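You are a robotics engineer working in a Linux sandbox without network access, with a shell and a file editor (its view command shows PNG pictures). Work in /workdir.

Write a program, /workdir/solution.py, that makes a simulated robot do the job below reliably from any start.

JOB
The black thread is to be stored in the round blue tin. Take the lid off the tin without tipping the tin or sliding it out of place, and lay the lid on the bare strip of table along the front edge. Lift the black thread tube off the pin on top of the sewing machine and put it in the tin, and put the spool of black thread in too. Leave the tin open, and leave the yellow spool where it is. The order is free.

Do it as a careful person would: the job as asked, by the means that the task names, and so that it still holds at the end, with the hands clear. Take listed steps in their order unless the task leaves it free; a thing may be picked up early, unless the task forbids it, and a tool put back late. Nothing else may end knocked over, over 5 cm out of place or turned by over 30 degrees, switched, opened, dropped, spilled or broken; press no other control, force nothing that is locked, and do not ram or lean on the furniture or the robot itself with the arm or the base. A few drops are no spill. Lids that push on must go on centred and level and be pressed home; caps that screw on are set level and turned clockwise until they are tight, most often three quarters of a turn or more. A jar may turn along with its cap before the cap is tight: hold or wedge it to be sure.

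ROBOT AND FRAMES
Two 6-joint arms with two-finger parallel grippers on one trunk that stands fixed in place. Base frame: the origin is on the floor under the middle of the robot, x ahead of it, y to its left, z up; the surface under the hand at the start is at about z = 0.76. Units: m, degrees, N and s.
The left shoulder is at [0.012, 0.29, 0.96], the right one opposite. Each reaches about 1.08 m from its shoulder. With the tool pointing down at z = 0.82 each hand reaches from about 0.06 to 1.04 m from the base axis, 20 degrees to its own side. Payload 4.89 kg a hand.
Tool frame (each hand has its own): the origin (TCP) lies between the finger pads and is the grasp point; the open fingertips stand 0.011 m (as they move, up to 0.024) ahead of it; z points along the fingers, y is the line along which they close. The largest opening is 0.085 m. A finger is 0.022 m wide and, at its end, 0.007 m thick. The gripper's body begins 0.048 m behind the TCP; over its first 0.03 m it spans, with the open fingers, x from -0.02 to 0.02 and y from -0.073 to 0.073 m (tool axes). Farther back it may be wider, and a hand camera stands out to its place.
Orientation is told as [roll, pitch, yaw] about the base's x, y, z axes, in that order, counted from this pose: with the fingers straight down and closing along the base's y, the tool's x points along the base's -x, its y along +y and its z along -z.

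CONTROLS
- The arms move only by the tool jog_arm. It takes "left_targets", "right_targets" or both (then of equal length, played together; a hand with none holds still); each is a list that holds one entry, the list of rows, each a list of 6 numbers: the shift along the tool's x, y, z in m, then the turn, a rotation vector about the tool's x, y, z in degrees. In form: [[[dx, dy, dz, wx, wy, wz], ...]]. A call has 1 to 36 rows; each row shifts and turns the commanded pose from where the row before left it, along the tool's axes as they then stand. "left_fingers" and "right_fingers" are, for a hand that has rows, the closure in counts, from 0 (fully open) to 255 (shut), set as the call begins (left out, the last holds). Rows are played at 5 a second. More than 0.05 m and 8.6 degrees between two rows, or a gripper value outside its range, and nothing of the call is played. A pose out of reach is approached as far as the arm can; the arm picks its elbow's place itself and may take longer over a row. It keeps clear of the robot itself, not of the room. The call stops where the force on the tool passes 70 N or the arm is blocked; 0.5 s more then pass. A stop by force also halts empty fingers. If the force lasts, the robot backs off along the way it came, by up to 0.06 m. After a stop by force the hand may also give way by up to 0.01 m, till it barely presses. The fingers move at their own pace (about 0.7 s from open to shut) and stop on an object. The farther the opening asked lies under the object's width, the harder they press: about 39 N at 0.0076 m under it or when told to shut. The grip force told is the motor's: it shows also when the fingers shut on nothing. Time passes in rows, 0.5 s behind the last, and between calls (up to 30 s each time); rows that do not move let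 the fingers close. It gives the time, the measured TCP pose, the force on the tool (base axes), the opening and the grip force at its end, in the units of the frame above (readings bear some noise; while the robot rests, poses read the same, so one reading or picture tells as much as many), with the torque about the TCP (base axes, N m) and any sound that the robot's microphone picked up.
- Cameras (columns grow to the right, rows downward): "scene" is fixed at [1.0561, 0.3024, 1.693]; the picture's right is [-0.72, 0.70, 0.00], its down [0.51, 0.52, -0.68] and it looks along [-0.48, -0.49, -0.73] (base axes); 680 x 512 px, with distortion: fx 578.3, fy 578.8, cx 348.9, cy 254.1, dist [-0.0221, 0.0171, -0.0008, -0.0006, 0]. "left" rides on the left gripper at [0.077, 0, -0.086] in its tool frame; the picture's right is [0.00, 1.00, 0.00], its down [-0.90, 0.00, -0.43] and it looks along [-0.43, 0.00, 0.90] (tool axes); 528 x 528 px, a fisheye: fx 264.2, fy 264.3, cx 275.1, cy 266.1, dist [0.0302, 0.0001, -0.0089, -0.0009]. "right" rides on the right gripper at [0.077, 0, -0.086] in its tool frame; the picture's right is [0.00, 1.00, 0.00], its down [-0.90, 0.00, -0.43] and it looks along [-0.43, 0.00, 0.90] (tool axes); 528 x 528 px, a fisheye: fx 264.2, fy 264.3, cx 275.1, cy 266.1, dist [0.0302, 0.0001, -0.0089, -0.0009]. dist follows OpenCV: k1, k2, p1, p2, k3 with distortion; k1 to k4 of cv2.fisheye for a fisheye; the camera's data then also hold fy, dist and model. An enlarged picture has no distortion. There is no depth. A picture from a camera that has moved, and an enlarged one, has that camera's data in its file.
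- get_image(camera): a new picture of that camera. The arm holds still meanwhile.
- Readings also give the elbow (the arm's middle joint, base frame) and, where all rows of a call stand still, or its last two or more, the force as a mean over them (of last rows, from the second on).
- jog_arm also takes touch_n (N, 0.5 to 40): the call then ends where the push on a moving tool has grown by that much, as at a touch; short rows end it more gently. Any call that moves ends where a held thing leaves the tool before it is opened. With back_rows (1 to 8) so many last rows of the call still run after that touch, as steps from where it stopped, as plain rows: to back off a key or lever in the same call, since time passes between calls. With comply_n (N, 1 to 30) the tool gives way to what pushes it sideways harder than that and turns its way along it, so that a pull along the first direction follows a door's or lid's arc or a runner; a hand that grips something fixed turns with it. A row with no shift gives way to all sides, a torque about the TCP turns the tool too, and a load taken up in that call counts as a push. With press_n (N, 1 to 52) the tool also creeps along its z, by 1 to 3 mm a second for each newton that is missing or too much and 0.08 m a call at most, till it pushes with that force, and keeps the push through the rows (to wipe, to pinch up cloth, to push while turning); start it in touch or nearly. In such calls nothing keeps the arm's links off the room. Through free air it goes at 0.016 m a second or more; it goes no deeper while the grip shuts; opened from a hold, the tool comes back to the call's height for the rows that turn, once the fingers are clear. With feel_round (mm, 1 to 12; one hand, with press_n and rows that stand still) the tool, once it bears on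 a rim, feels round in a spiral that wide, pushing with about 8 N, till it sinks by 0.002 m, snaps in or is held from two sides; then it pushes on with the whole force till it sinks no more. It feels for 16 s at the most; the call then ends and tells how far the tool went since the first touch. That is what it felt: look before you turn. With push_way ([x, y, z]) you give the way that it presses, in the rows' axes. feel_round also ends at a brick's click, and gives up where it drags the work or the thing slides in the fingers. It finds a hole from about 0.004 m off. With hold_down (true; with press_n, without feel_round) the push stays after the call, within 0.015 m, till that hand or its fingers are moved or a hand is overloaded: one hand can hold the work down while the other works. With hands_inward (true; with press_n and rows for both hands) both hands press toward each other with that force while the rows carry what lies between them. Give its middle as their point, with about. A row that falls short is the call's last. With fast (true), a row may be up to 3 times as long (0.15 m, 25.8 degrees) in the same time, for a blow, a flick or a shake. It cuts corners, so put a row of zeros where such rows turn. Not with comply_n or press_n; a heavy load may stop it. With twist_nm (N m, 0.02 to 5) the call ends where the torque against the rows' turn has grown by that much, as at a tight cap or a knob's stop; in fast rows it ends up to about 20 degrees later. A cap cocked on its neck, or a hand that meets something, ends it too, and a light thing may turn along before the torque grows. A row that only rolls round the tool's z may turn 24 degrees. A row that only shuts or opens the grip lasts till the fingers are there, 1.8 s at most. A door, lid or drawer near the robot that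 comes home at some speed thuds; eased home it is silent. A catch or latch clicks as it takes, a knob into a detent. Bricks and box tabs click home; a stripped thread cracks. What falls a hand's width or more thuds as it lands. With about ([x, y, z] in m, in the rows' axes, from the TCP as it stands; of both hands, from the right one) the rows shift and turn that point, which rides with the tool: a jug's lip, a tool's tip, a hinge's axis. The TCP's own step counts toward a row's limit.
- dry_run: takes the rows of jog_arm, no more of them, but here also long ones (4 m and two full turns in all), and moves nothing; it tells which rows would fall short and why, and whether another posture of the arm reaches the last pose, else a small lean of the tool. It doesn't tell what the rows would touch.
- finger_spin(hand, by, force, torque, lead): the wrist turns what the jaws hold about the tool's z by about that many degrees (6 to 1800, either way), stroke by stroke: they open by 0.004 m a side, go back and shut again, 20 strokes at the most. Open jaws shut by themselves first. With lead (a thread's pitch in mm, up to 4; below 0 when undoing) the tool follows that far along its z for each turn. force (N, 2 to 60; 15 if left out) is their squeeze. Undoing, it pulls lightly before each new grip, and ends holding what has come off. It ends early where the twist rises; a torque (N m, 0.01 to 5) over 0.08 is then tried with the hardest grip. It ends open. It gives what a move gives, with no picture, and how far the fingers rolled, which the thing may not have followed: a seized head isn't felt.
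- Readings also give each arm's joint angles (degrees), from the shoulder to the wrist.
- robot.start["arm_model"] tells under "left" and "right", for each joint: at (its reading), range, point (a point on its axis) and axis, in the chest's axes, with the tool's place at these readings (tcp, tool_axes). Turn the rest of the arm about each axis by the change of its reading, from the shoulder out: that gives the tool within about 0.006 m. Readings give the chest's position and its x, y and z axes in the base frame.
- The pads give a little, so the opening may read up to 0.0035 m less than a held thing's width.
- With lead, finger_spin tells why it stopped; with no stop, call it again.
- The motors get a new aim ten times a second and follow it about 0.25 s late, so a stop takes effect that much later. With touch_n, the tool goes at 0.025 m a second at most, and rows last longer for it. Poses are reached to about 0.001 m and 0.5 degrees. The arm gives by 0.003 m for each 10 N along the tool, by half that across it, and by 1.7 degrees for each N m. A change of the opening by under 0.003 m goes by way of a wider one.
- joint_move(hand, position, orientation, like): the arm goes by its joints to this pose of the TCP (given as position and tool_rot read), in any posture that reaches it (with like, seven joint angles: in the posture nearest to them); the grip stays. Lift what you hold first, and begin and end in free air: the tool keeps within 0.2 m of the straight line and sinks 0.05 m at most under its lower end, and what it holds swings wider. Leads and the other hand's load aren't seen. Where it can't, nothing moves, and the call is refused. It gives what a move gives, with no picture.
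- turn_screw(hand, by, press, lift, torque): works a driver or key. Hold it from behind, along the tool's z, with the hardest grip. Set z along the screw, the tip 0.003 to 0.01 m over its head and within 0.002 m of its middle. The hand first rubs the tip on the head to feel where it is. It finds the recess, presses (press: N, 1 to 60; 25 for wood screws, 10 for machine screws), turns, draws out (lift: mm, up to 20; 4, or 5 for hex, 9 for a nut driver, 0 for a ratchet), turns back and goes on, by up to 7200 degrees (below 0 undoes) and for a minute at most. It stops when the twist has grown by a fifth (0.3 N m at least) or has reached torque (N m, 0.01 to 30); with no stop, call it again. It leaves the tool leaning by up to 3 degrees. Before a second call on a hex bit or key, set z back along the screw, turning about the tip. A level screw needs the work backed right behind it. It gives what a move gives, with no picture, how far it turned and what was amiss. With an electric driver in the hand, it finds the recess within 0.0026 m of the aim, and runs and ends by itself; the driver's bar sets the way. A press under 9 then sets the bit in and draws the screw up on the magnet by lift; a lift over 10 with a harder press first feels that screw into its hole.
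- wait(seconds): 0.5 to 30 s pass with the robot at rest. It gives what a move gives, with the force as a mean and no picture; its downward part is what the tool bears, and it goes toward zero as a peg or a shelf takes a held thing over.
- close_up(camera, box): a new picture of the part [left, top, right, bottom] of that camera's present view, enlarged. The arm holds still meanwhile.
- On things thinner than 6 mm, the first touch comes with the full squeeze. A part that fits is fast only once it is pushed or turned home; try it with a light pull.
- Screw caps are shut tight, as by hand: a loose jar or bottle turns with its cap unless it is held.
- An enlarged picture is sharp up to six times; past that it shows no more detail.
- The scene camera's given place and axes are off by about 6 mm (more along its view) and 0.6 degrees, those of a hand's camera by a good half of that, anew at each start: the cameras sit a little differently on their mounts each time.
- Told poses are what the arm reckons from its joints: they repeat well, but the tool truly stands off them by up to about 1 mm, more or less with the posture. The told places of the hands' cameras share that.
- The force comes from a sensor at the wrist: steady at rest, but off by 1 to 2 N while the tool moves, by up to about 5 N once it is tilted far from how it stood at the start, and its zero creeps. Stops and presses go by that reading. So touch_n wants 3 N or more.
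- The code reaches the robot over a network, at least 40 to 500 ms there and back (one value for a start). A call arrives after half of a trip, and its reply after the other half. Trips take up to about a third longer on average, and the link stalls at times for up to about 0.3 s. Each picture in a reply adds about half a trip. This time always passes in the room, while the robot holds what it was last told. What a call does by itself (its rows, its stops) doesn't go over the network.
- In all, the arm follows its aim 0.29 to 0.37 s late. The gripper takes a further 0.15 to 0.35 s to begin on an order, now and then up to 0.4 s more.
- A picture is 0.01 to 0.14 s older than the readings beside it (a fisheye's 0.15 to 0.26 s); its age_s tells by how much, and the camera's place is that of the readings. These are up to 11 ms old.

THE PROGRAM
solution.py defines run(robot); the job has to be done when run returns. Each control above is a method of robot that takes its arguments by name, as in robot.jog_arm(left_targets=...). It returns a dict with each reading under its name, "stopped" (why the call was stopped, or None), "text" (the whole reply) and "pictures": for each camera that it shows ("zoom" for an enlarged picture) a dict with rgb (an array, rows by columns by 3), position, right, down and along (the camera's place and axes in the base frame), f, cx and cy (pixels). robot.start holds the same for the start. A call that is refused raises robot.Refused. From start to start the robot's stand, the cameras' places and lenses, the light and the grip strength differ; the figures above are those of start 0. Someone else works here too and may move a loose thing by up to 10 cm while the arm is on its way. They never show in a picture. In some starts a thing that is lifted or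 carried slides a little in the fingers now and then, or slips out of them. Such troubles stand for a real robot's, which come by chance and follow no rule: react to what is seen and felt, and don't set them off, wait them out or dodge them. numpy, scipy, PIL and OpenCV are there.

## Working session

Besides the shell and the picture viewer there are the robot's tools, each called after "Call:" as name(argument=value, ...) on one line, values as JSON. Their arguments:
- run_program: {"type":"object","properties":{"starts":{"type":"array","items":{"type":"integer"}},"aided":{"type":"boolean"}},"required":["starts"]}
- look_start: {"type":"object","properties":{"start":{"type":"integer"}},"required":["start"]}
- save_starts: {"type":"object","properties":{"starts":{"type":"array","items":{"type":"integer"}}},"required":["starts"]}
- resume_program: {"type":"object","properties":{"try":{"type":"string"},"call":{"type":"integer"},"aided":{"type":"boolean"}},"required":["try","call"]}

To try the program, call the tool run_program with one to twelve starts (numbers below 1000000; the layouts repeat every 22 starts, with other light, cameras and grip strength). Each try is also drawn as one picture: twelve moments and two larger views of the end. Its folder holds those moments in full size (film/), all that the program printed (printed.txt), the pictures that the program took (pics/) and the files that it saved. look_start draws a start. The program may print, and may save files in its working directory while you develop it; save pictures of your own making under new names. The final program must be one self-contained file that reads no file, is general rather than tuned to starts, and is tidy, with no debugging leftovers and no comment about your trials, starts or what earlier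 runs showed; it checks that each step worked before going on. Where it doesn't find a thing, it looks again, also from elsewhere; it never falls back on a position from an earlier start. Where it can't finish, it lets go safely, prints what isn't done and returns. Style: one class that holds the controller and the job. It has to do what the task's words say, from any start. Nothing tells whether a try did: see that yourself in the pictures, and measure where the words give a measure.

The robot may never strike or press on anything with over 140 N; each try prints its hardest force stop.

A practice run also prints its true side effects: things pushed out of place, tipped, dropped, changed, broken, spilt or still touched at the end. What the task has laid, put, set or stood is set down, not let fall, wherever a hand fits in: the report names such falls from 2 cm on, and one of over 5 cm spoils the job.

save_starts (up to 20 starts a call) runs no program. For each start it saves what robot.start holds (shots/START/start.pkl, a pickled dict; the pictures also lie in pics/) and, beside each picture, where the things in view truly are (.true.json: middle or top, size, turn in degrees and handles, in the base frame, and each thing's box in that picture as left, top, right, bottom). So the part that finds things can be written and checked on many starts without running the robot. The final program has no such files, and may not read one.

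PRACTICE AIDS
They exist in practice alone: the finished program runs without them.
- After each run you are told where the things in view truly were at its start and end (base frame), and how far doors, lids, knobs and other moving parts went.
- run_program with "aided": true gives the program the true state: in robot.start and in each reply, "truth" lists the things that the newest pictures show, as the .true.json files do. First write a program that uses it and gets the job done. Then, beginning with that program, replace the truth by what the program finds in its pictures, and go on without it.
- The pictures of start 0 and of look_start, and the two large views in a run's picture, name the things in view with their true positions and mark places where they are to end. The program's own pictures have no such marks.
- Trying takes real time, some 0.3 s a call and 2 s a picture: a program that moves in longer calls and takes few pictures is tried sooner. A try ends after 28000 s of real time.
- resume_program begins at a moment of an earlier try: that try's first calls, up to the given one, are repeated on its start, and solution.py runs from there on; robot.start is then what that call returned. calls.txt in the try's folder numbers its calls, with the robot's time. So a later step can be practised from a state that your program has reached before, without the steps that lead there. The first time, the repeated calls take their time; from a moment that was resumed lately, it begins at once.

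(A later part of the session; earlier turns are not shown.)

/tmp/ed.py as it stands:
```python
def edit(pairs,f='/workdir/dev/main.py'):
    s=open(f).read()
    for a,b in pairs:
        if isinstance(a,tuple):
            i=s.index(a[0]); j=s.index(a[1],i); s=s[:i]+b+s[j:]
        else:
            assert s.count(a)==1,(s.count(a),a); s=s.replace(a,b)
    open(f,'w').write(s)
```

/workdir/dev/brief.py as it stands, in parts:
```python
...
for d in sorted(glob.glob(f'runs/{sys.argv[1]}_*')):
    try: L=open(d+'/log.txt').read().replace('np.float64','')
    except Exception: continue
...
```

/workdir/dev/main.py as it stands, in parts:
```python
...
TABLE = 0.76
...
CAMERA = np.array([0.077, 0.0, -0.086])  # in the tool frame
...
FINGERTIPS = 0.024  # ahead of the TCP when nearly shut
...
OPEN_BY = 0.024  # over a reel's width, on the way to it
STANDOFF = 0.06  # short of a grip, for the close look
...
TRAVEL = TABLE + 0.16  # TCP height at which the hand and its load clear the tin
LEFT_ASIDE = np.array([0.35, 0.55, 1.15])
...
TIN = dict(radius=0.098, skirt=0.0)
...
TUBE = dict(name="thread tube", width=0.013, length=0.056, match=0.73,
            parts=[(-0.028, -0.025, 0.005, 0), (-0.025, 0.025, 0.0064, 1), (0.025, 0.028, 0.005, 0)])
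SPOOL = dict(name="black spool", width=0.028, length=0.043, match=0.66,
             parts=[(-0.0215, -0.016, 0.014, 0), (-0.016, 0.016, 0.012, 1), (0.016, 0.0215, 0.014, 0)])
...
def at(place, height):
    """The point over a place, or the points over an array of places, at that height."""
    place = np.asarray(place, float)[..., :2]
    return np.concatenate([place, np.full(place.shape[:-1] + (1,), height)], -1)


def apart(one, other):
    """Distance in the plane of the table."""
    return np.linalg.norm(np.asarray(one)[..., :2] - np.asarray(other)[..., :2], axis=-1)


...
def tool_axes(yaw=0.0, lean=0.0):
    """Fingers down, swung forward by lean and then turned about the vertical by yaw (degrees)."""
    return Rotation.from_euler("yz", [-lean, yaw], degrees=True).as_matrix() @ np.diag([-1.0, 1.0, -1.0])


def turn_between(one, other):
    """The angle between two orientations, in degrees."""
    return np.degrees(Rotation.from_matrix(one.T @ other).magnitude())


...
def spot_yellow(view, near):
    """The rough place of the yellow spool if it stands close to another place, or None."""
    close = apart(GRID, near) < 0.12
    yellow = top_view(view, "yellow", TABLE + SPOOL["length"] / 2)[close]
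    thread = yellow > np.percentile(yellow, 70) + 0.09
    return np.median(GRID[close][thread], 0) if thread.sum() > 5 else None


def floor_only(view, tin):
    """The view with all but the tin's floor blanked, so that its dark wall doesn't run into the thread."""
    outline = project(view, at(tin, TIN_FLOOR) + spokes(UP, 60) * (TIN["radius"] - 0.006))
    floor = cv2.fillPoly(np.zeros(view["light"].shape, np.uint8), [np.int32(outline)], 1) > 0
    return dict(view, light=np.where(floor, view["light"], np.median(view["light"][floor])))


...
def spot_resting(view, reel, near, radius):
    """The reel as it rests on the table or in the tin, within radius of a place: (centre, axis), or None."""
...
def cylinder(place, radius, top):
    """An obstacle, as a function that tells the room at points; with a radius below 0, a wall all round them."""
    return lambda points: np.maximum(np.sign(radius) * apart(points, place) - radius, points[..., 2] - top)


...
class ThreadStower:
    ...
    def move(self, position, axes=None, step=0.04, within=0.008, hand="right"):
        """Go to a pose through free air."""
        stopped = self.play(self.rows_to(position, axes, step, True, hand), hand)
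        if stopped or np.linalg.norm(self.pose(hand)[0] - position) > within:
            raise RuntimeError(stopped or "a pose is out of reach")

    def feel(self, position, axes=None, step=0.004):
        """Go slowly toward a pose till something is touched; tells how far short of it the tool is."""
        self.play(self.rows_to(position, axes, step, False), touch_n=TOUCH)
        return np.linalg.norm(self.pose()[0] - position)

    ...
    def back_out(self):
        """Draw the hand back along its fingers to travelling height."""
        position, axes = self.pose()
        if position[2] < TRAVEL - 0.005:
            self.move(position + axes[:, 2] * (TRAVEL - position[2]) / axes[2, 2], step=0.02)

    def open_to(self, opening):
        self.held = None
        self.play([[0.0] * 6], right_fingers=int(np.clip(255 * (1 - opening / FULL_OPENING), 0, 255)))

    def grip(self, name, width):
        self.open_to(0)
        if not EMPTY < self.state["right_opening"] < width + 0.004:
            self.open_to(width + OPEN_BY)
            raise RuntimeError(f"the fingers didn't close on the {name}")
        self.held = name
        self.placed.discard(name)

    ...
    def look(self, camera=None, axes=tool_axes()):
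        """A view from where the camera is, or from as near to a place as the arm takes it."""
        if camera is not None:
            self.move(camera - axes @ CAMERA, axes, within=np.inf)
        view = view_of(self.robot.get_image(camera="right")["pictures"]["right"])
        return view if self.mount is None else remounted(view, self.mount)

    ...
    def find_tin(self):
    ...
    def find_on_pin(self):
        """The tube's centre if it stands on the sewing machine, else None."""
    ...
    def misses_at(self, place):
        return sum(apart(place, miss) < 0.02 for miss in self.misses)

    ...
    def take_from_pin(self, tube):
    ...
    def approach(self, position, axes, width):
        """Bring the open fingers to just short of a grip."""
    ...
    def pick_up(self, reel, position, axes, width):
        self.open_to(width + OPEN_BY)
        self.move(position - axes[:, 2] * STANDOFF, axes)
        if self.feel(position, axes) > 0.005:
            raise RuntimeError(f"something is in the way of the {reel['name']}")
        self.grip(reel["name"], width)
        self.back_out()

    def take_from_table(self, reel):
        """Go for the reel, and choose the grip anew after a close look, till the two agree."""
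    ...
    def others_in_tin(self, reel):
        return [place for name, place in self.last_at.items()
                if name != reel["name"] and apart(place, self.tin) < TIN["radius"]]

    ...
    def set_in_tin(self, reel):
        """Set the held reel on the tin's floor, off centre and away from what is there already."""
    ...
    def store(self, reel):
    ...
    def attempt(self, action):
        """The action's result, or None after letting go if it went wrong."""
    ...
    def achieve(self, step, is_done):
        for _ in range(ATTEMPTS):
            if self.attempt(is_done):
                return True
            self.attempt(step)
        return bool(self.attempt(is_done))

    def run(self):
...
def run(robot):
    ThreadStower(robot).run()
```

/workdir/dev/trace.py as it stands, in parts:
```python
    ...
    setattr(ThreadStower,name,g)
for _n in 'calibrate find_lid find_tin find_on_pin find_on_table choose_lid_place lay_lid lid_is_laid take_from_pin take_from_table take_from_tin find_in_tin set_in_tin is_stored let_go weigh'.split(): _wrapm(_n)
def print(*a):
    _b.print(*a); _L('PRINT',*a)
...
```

```bash
cd /workdir && sed 's/np.float64//g' runs/014_start214/log.txt | grep "pic \[" | grep -o "#[0-9]* pic\|(' tube', \[[^]]*\]" | paste - - | tail -12; cat > /tmp/e7.py <<'E'
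import sys; sys.path.insert(0,'/tmp')
from ed import edit
edit([
(("    def others_in_tin","    def set_in_tin"),''),
('''        axes = max((tool_axes(yaw) for yaw in range(-90, 91, 30))''','''        inside = [place for name, place in self.last_at.items()
                  if name != reel["name"] and apart(place, self.tin) < TIN["radius"]]
        axes = max((tool_axes(yaw) for yaw in range(-90, 91, 30))'''),
("self.others_in_tin(reel)))","inside))"),
(("    def find_in_tin","    # The lid."),''),
(("    def store(self","    # The job."),'''    def store(self, reel):
        self.find_tin()
        tube = self.find_on_pin() if reel is TUBE else None
        if tube is None:
            self.take_from_table(reel)
        else:
            self.take_from_pin(tube)
        self.set_in_tin(reel)

    def is_stored(self, reel):
        if reel["name"] not in self.last_at:
            return False
        self.find_tin()
        for shift in ([-0.075, 0, 0], [0, -0.075, 0], [0.075, 0, 0], [0, 0.075, 0]):
            view = floor_only(self.look(at(self.tin + shift, TRAVEL - CAMERA[2])), self.tin)
            found = spot_resting(view, reel, self.tin, TIN["radius"] + 0.01)
            if found:
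                self.last_at[reel["name"]] = found[0]
                return True
        return False

'''),
(("    def pick_up(self","    def take_from_table"),''),
(("        grip, _ = choose_grip(reel, *seen, TABLE, obstacles, tool_axes())","    def set_in_tin"),'''        position, axes, width = choose_grip(reel, *seen, obstacles, tool_axes())
        for _ in range(4):
            self.approach(position, axes, width)
            view = self.look()
            close, yellow = spot_resting(view, reel, position, 0.12), spot_yellow(view, position)
            if not close:  # it has been moved; or, if it is seen there again, it merges with a dark ground
                self.misses.append(position)
                if self.misses_at(position) == 1:
                    raise RuntimeError(f"the {reel['name']} isn't where it was seen")
            if yellow is not None:
                obstacles.append(cylinder(yellow, SPOOL["width"] / 2 + 0.005, TABLE + SPOOL["length"]))
            seen, first_position, first_axes = close or seen, position, axes
            position, axes, width = choose_grip(reel, *seen, obstacles, axes)
            if apart(position, first_position) < 0.01 and turn_between(axes, first_axes) < 16:
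                break
        else:
            raise RuntimeError(f"the {reel['name']} doesn't stay put")
        self.open_to(width + OPEN_BY)
        self.move(position - axes[:, 2] * STANDOFF, axes)
        if self.feel(position, axes) > 0.005:
            raise RuntimeError(f"something is in the way of the {reel['name']}")
        self.grip(reel["name"], width)
        self.back_out()

'''),
('''    """An obstacle, as a function that tells the room at points; with a radius below 0, a wall all round them."""
    return lambda points: np.maximum(np.sign(radius) * apart(points, place) - radius, points[..., 2] - top)
''','''    """An upright obstacle, as a function that tells how far points are from it."""
    return lambda points: np.maximum(apart(points, place) - radius, points[..., 2] - top)
'''),
(("def choose_grip","    stands = axis"),'''def choose_grip(reel, centre, axis, obstacles, present):
    """The grip with most room on the way in and little turn from the present axes: (position, axes, width)."""
'''),
("height = floor + FINGERTIPS","height = TABLE + FINGERTIPS"),
("awkward, (position, axes, width), room))","awkward, position, axes, width))"),
("# the things that have been brought to their places","# the things that have been set down in their places"),
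('''        if not undone:
''','''        for name in sorted(set(self.last_at) - self.placed):
            print(f"The {name} has not been set down in its place by the hand.")
        if not undone:
'''),
])
E
python /tmp/e7.py; sed -i "s/take_from_table take_from_tin find_in_tin/take_from_table/" dev/trace.py; awk 'length>120' dev/main.py; sed -n '/^class/,$p' dev/main.py
```

```text
#87 pic	(' tube', [0.453, -0.174, 0.77]
#98 pic	(' tube', [0.512, -0.142, 0.77]
#104 pic	(' tube', [0.512, -0.142, 0.77]
#106 pic	(' tube', [0.512, -0.142, 0.77]
#108 pic	(' tube', [0.512, -0.142, 0.77]
#110 pic	(' tube', [0.512, -0.142, 0.77]
#112 pic	(' tube', [0.512, -0.142, 0.77]
#114 pic	(' tube', [0.512, -0.142, 0.77]
#116 pic	(' tube', [0.512, -0.142, 0.77]
#118 pic	(' tube', [0.512, -0.142, 0.77]
#120 pic	(' tube', [0.512, -0.142, 0.77]
#122 pic	(' tube', [0.512, -0.142, 0.77]
class ThreadStower:
    """Steps that go wrong raise RuntimeError; they are then begun anew, with a fresh look."""

    def __init__(self, robot):
        self.robot = robot
        self.state = robot.start
        self.mount = None
        self.bare = np.zeros(GRID.shape[:2], bool)
        self.tin = None  # the centre of its rim
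        self.pin = None
        self.held = None  # the name of what is in the fingers
        self.last_at = {}  # where each thing was last seen or held
        self.misses = []  # places where a reel was seen from afar, but not in the close look
        self.placed = set()  # the things that have been set down in their places

    # Moving.

    def pose(self, hand="right"):
        turn = Rotation.from_euler("xyz", self.state[hand + "_tool_rot"], degrees=True)
        return np.array(self.state[hand + "_position"]), turn.as_matrix() @ tool_axes()

    def play(self, rows, hand="right", **options):
        """Play rows and watch the load; tells why they were stopped, if they were."""
        for first in range(0, len(rows), MAX_ROWS):
            self.state = self.robot.jog_arm(**{hand + "_targets": [rows[first:first + MAX_ROWS]]}, **options)
            if self.held:
                self.last_at[self.held] = self.pose()[0]
                if self.state["right_opening"] < EMPTY:
                    raise RuntimeError(f"the {self.held} slipped out of the fingers")
            if self.state["stopped"]:
                break
        return self.state["stopped"]

    def rows_to(self, position, axes, step, eased, hand="right"):
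        """Rows along the straight line to a pose, none longer than step; the wrist never turns by way of its back."""
        start, start_axes = self.pose(hand)
        home = Rotation.from_matrix(tool_axes())
        ends = Rotation.from_matrix([start_axes, start_axes if axes is None else axes])
        first, last = (ends * home.inv()).as_rotvec()
        count = max(np.linalg.norm(position - start) / step, np.degrees(np.linalg.norm(last - first)) / 7.5)
        shares = np.linspace(0, 1, int(count * (np.pi / 2 if eased else 1)) + 2)
        if eased:
            shares = np.append(np.sin(shares * np.pi / 2) ** 2, 1)
        turns = Rotation.from_rotvec(first + np.outer(shares, last - first)) * home
        shifts = turns[:-1].inv().apply(np.outer(np.diff(shares), position - start))
        return np.hstack([shifts, np.degrees((turns[:-1].inv() * turns[1:]).as_rotvec())]).tolist()

    def move(self, position, axes=None, step=0.04, within=0.008, hand="right"):
        """Go to a pose through free air."""
        stopped = self.play(self.rows_to(position, axes, step, True, hand), hand)
        if stopped or np.linalg.norm(self.pose(hand)[0] - position) > within:
            raise RuntimeError(stopped or "a pose is out of reach")

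    def feel(self, position, axes=None, step=0.004):
        """Go slowly toward a pose till something is touched; tells how far short of it the tool is."""
        self.play(self.rows_to(position, axes, step, False), touch_n=TOUCH)
        return np.linalg.norm(self.pose()[0] - position)

    def set_down(self, position, axes):
        """Lower the load till it rests at about that pose, and let go; tells whether it got there.

        A first touch may be only the edge of a tilted load, so the hand feels on till it sinks no more.
        """
        below = position - UP * 0.008
        short = self.feel(below, axes)
        if short > 0.045:
            return False
        for _ in range(6):
            before, short = short, self.feel(below, axes, step=0.002)
            if before - short < 0.001:
                break
        if short > 0.025:
            return False
        self.placed.add(self.held)
        self.release()
        return True

    def rise(self, height, step=0.03):
        position = self.pose()[0]
        if position[2] < height:
            self.move(at(position, height), step=step)

    def back_out(self):
        """Draw the hand back along its fingers to travelling height."""
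        position, axes = self.pose()
        if position[2] < TRAVEL - 0.005:
            self.move(position + axes[:, 2] * (TRAVEL - position[2]) / axes[2, 2], step=0.02)

    def open_to(self, opening):
        self.held = None
        self.play([[0.0] * 6], right_fingers=int(np.clip(255 * (1 - opening / FULL_OPENING), 0, 255)))

    def grip(self, name, width):
        self.open_to(0)
        if not EMPTY < self.state["right_opening"] < width + 0.004:
            self.open_to(width + OPEN_BY)
            raise RuntimeError(f"the fingers didn't close on the {name}")
        self.held = name
        self.placed.discard(name)

    def release(self):
        self.open_to(self.state["right_opening"] + 0.018)

    def weigh(self):
        self.state = self.robot.wait(seconds=0.6)
        return -self.state["right_mean force"][2]

    def let_go(self):
        """Set down whatever the fingers still hold, and draw the hand back."""
        holding, self.held = self.held, None
        self.play([[0.0] * 6] * 3)
        if holding and self.state["right_opening"] > EMPTY:
            self.feel(at(self.pose()[0], TABLE + FINGERTIPS))
            self.release()
        position, axes = self.pose()
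        way = max(0.07, (TRAVEL - position[2]) / max(-axes[2, 2], 0.7))
        self.play(self.rows_to(position - axes[:, 2] * way, None, 0.02, True))

    # Looking.

    def look(self, camera=None, axes=tool_axes()):
        """A view from where the camera is, or from as near to a place as the arm takes it."""
        if camera is not None:
            self.move(camera - axes @ CAMERA, axes, within=np.inf)
        view = view_of(self.robot.get_image(camera="right")["pictures"]["right"])
        return view if self.mount is None else remounted(view, self.mount)

    def survey(self, near):
        """Views of the table: from over a place, then from one lookout after another."""
        yield self.look(np.clip(at(near, 0), LOOKOUTS.min(0), LOOKOUTS.max(0)))
        for lookout in LOOKOUTS[np.argsort(apart(LOOKOUTS, near))]:
            yield self.look(lookout, tool_axes(lean=15))

    def calibrate(self):
        """Find the closed tin, and learn from three views of its lid how the camera sits on its mount."""
        heights = [TABLE + TIN_HEIGHT + 0.0005]
        lid = first_found(spot_lid(view, heights) for view in self.survey(self.pose()[0]))
        if lid is None:
            raise RuntimeError("the tin is not to be seen")
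        views = [self.look(at(lid, TABLE + height), tool_axes(yaw))
                 for height, yaw in ((0.36, 70), (0.32, 0), (0.3, -70))]
        centres = [spot_lid(view, heights) for view in views]
        if any(centre is None for centre in centres):
            raise RuntimeError("the tin is no longer where it was")
        mount, lid = fit_mount(views, centres)
        views = [remounted(view, mount) for view in views]
        if np.linalg.norm(mount[:3]) > 0.015 or not rim_shows(views, LID, lid, UP):
            raise RuntimeError("the views of the tin don't agree")
        self.mount, self.tin, self.last_at["lid"] = mount, at(lid, TABLE + TIN_HEIGHT), lid
        self.bare = np.any([bare_table(view) for view in views], 0)

    def find_lid(self):
        """The lid on the tin, on the table or leaning: the centre of its upper edge and its axis."""
        heights = TABLE + np.linspace(LID["skirt"], TIN_HEIGHT, 3)
        for view in self.survey(self.last_at["lid"]):
            rough = spot_lid(view, heights)
            if rough is None:
                continue
            views = [self.look(at(rough + [-0.03, side, 0], TABLE + 0.33)) for side in (0.08, -0.08)]
            lid = first_found(fit_rim(views, LID, on_plane(views[0], project(views[0], rough), UP * height), freedoms=5)
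                              for height in sorted(heights, key=lambda height: abs(height - rough[2])))
            if lid and lid[1][2] > np.cos(np.radians(3)):
                lid = fit_rim(views, LID, lid[0], freedoms=3)
            if lid:
                self.last_at["lid"] = lid[0]
                return lid
        raise RuntimeError("the lid is not to be seen")

    def find_tin(self):
        for view in self.survey(self.tin):
            rough = spot_tin(view)
            if rough is None:
                continue
            if apart(rough, view["position"]) > 0.04:
                view = self.look(at(rough, TABLE + 0.33))
            rim = fit_rim([view], TIN, rough)
            if rim:
                self.tin = rim[0]
                return
        raise RuntimeError("the open tin is not to be seen")

    def find_on_pin(self):
        """The tube's centre if it stands on the sewing machine, else None."""
        ahead = at(self.tin + [0.4, 0, 0], TABLE + 0.2)
        for side, height in ((0, 0.29), (-0.15, 0.32), (0.15, 0.32)):
            far = spot_on_pin(self.look(at(self.tin + [0.08, side, 0], TABLE + height), tool_axes(lean=65)), ahead, 0.3)
            if far is not None:
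                near = first_found(spot_on_pin(self.look(far + [-0.2, 0, above], tool_axes(lean=75)), far, 0.05)
                                   for above in (0.055, 0.08))
                if near is not None:
                    return near
        return None

    def misses_at(self, place):
        return sum(apart(place, miss) < 0.02 for miss in self.misses)

    def find_on_table(self, reel):
        """The reel's centre and axis as it rests outside the tin."""
        for view in self.survey(self.last_at.get(reel["name"], self.tin)):
            found = spot_resting(view, reel, view["position"], 0.35)
            if found and apart(found[0], self.tin) > TIN["radius"] and self.misses_at(found[0]) < 2:
                return found
        self.misses.clear()
        raise RuntimeError(f"the {reel['name']} is not to be seen")

    # The lid.

    def choose_lid_place(self):
        """A place on the bare strip, beside the tin if there is room."""
        wish = self.tin - [0, 0.26, 0]
        for view in self.survey(wish):
            self.bare |= bare_table(view)
            places = lid_places(self.bare, self.tin, 0.015)
            if len(places):
                return places[apart(places, places[apart(places, wish).argmin()]) < 0.04].mean(0)
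        raise RuntimeError("there is no room for the lid")

    def lay_lid(self):
        self.placed.discard("lid")
        centre, axis = self.find_lid()
        if axis[2] == 1 and abs(centre[2] - self.tin[2]) < 0.005:
            self.tin = at(centre, self.tin[2])
        place = self.choose_lid_place()
        axes = Rotation.from_rotvec(np.cross(UP, axis)).as_matrix() @ tool_axes()
        self.open_to(0.05)
        self.move(at(centre, TRAVEL + 0.03), axes)
        self.move(centre + axis * (KNOB_GRIP + 0.05), axes)
        seen = fit_rim([self.look()], LID, centre, axis)
        if not seen or apart(seen[0], centre) > 0.01:
            raise RuntimeError("the lid is no longer where it was")
        knob = seen[0] + axis * KNOB_GRIP
        self.move(knob + axis * 0.04, axes)
        empty = self.weigh()
        if self.feel(knob, axes) > 0.008:
            raise RuntimeError("something is in the way over the lid")
        self.grip("lid", KNOB_WIDTH)
        self.rise(knob[2] + 0.012, step=0.003)
        if self.weigh() - empty > LID_WEIGHT + 1.5:
            raise RuntimeError("the tin comes up with the lid")
        self.rise(TRAVEL + 0.1 * np.linalg.norm(axis[:2]), step=0.02)
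        self.move(at(place, TRAVEL), tool_axes(), step=0.03)
        down = at(place, TABLE + LID["skirt"] + KNOB_GRIP)
        self.move(down + UP * 0.04, tool_axes(), step=0.025)
        if not self.set_down(down, tool_axes()):
            raise RuntimeError("the lid came down on something")
        self.rise(TRAVEL)

    def lid_is_laid(self):
        if "lid" not in self.placed:
            return False
        centre, axis = self.find_lid()
        flat = axis[2] == 1 and centre[2] < TABLE + LID["skirt"] + 0.007
        return flat and np.any(apart(lid_places(self.bare, self.tin, 0), centre) < CELL)

    # The thread.

    def take_from_pin(self, tube):
        axes = tool_axes(lean=75)
        position = tube + UP * 0.006 - axes[:, 2] * 0.008
        self.open_to(0.05)
        self.move(position - axes[:, 2] * 0.05, axes, step=0.025)
        if self.feel(position, axes) > 0.004:
            raise RuntimeError("something is in the way of the thread tube")
        self.pin = tube
        self.grip(TUBE["name"], TUBE["width"])
        self.move(position + UP * (TUBE["length"] + 0.008), axes, step=0.012)
        self.move(self.pose()[0] - [0.15, 0, 0], axes)

    def approach(self, position, axes, width):
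        """Bring the open fingers to just short of a grip."""
        self.back_out()
        self.open_to(width + OPEN_BY)
        over = position + axes[:, 2] * (TRAVEL - position[2]) / axes[2, 2]
        self.move(over - [0.1, 0, 0], axes)  # short of anything that stands behind the place
        if self.feel(over, axes) > 0.008 or self.feel(position - axes[:, 2] * STANDOFF, axes) > 0.008:
            raise RuntimeError("something is in the hand's way")

    def take_from_table(self, reel):
        """Go for the reel, and choose the grip anew after a close look, till the two agree."""
        obstacles = [cylinder(self.tin, TIN["radius"], self.tin[2]),
                     cylinder(self.last_at["lid"], LID["radius"], TABLE + LID_HEIGHT)]
        if self.pin is not None:
            obstacles.append(overhang(self.pin[0] - 0.04, self.pin[2] - 0.1))
        seen = self.find_on_table(reel)
        position, axes, width = choose_grip(reel, *seen, obstacles, tool_axes())
        for _ in range(4):
            self.approach(position, axes, width)
            view = self.look()
            close, yellow = spot_resting(view, reel, position, 0.12), spot_yellow(view, position)
            if not close:  # it has been moved; or, if it is seen there again, it merges with a dark ground
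                self.misses.append(position)
                if self.misses_at(position) == 1:
                    raise RuntimeError(f"the {reel['name']} isn't where it was seen")
            if yellow is not None:
                obstacles.append(cylinder(yellow, SPOOL["width"] / 2 + 0.005, TABLE + SPOOL["length"]))
            seen, first_position, first_axes = close or seen, position, axes
            position, axes, width = choose_grip(reel, *seen, obstacles, axes)
            if apart(position, first_position) < 0.01 and turn_between(axes, first_axes) < 16:
                break
        else:
            raise RuntimeError(f"the {reel['name']} doesn't stay put")
        self.open_to(width + OPEN_BY)
        self.move(position - axes[:, 2] * STANDOFF, axes)
        if self.feel(position, axes) > 0.005:
            raise RuntimeError(f"something is in the way of the {reel['name']}")
        self.grip(reel["name"], width)
        self.back_out()

    def set_in_tin(self, reel):
        """Set the held reel on the tin's floor, off centre and away from what is there already."""
        inside = [place for name, place in self.last_at.items()
                  if name != reel["name"] and apart(place, self.tin) < TIN["radius"]]
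        axes = max((tool_axes(yaw) for yaw in range(-90, 91, 30)), key=lambda axes: sum(
            apart(self.tin - axes[:, 0] * 0.035, place) for place in inside))
        for _ in range(4):
            spot = self.tin - axes[:, 0] * 0.035
            self.move(at(spot, TRAVEL), axes, step=0.03)
            rim = fit_rim([self.look()], TIN, self.tin)
            in_place = rim and apart(rim[0], self.tin) < 0.006
            done = in_place and self.set_down(at(spot, TIN_FLOOR + FINGERTIPS + 0.002), axes)
            self.rise(TRAVEL, step=0.02)
            if done:
                return
            self.find_tin()
        raise RuntimeError(f"the {reel['name']} can't be got into the tin")

    def store(self, reel):
        self.find_tin()
        tube = self.find_on_pin() if reel is TUBE else None
        if tube is None:
            self.take_from_table(reel)
        else:
            self.take_from_pin(tube)
        self.set_in_tin(reel)

    def is_stored(self, reel):
        if reel["name"] not in self.last_at:
            return False
        self.find_tin()
        for shift in ([-0.075, 0, 0], [0, -0.075, 0], [0.075, 0, 0], [0, 0.075, 0]):
            view = floor_only(self.look(at(self.tin + shift, TRAVEL - CAMERA[2])), self.tin)
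            found = spot_resting(view, reel, self.tin, TIN["radius"] + 0.01)
            if found:
                self.last_at[reel["name"]] = found[0]
                return True
        return False

    # The job.

    def attempt(self, action):
        """The action's result, or None after letting go if it went wrong."""
        try:
            return action()
        except (RuntimeError, self.robot.Refused) as trouble:
            print(f"Trouble: {trouble}.")
            self.let_go()
            return None

    def achieve(self, step, is_done):
        for _ in range(ATTEMPTS):
            if self.attempt(is_done):
                return True
            self.attempt(step)
        return bool(self.attempt(is_done))

    def run(self):
        steps = {"lay the lid on the front strip": (self.lay_lid, self.lid_is_laid)}
        for reel in (TUBE, SPOOL):
            steps[f"put the {reel['name']} in the tin"] = (partial(self.store, reel), partial(self.is_stored, reel))
        self.attempt(partial(self.move, LEFT_ASIDE, hand="left"))
        undone = list(steps)
        if self.achieve(self.calibrate, lambda: self.tin is not None):
            for _ in range(2):  # the second round finds what has come undone, and does it again
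                undone = [name for name, step in steps.items() if not self.achieve(*step)]
        self.attempt(partial(self.rise, TABLE + 0.3))
        for name in undone:
            print(f"Not done: {name}.")
        for name in sorted(set(self.last_at) - self.placed):
            print(f"The {name} has not been set down in its place by the hand.")
        if not undone:
            print("Done: the lid lies on the front strip, and the tube and the black spool are in the open tin.")


def run(robot):
    ThreadStower(robot).run()
```

```bash
cd /workdir && cat > /tmp/e8.py <<'E'
import sys; sys.path.insert(0,'/tmp')
from ed import edit
edit([
(("    def run(self):","def run(robot)"),'''    def run(self):
        steps = {"lid": (self.lay_lid, self.lid_is_laid)}
        for reel in (TUBE, SPOOL):
            steps[reel["name"]] = (partial(self.store, reel), partial(self.is_stored, reel))
        self.attempt(partial(self.move, LEFT_ASIDE, hand="left"))
        undone = list(steps)
        if self.achieve(self.calibrate, lambda: self.tin is not None):
            for _ in range(2):  # the second round finds what has come undone, and does it again
                undone = [name for name, step in steps.items() if not self.achieve(*step)]
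        self.attempt(partial(self.rise, TABLE + 0.3))
        for name in steps:
            place = "on the front strip" if name == "lid" else "in the tin"
            if name in undone:
                print(f"Not done: the {name} is not {place}.")
            elif name in self.placed:
                print(f"Done: the {name} is set down {place}.")
            else:
                print(f"Not as asked: the {name} is {place}, but it fell there.")


'''),
])
E
python /tmp/e8.py; awk 'length>120' dev/main.py; cat dev/main.py dev/trace.py > solution.py; python -c "import solution"; rm -f log.txt
```

```text
(no output)
```

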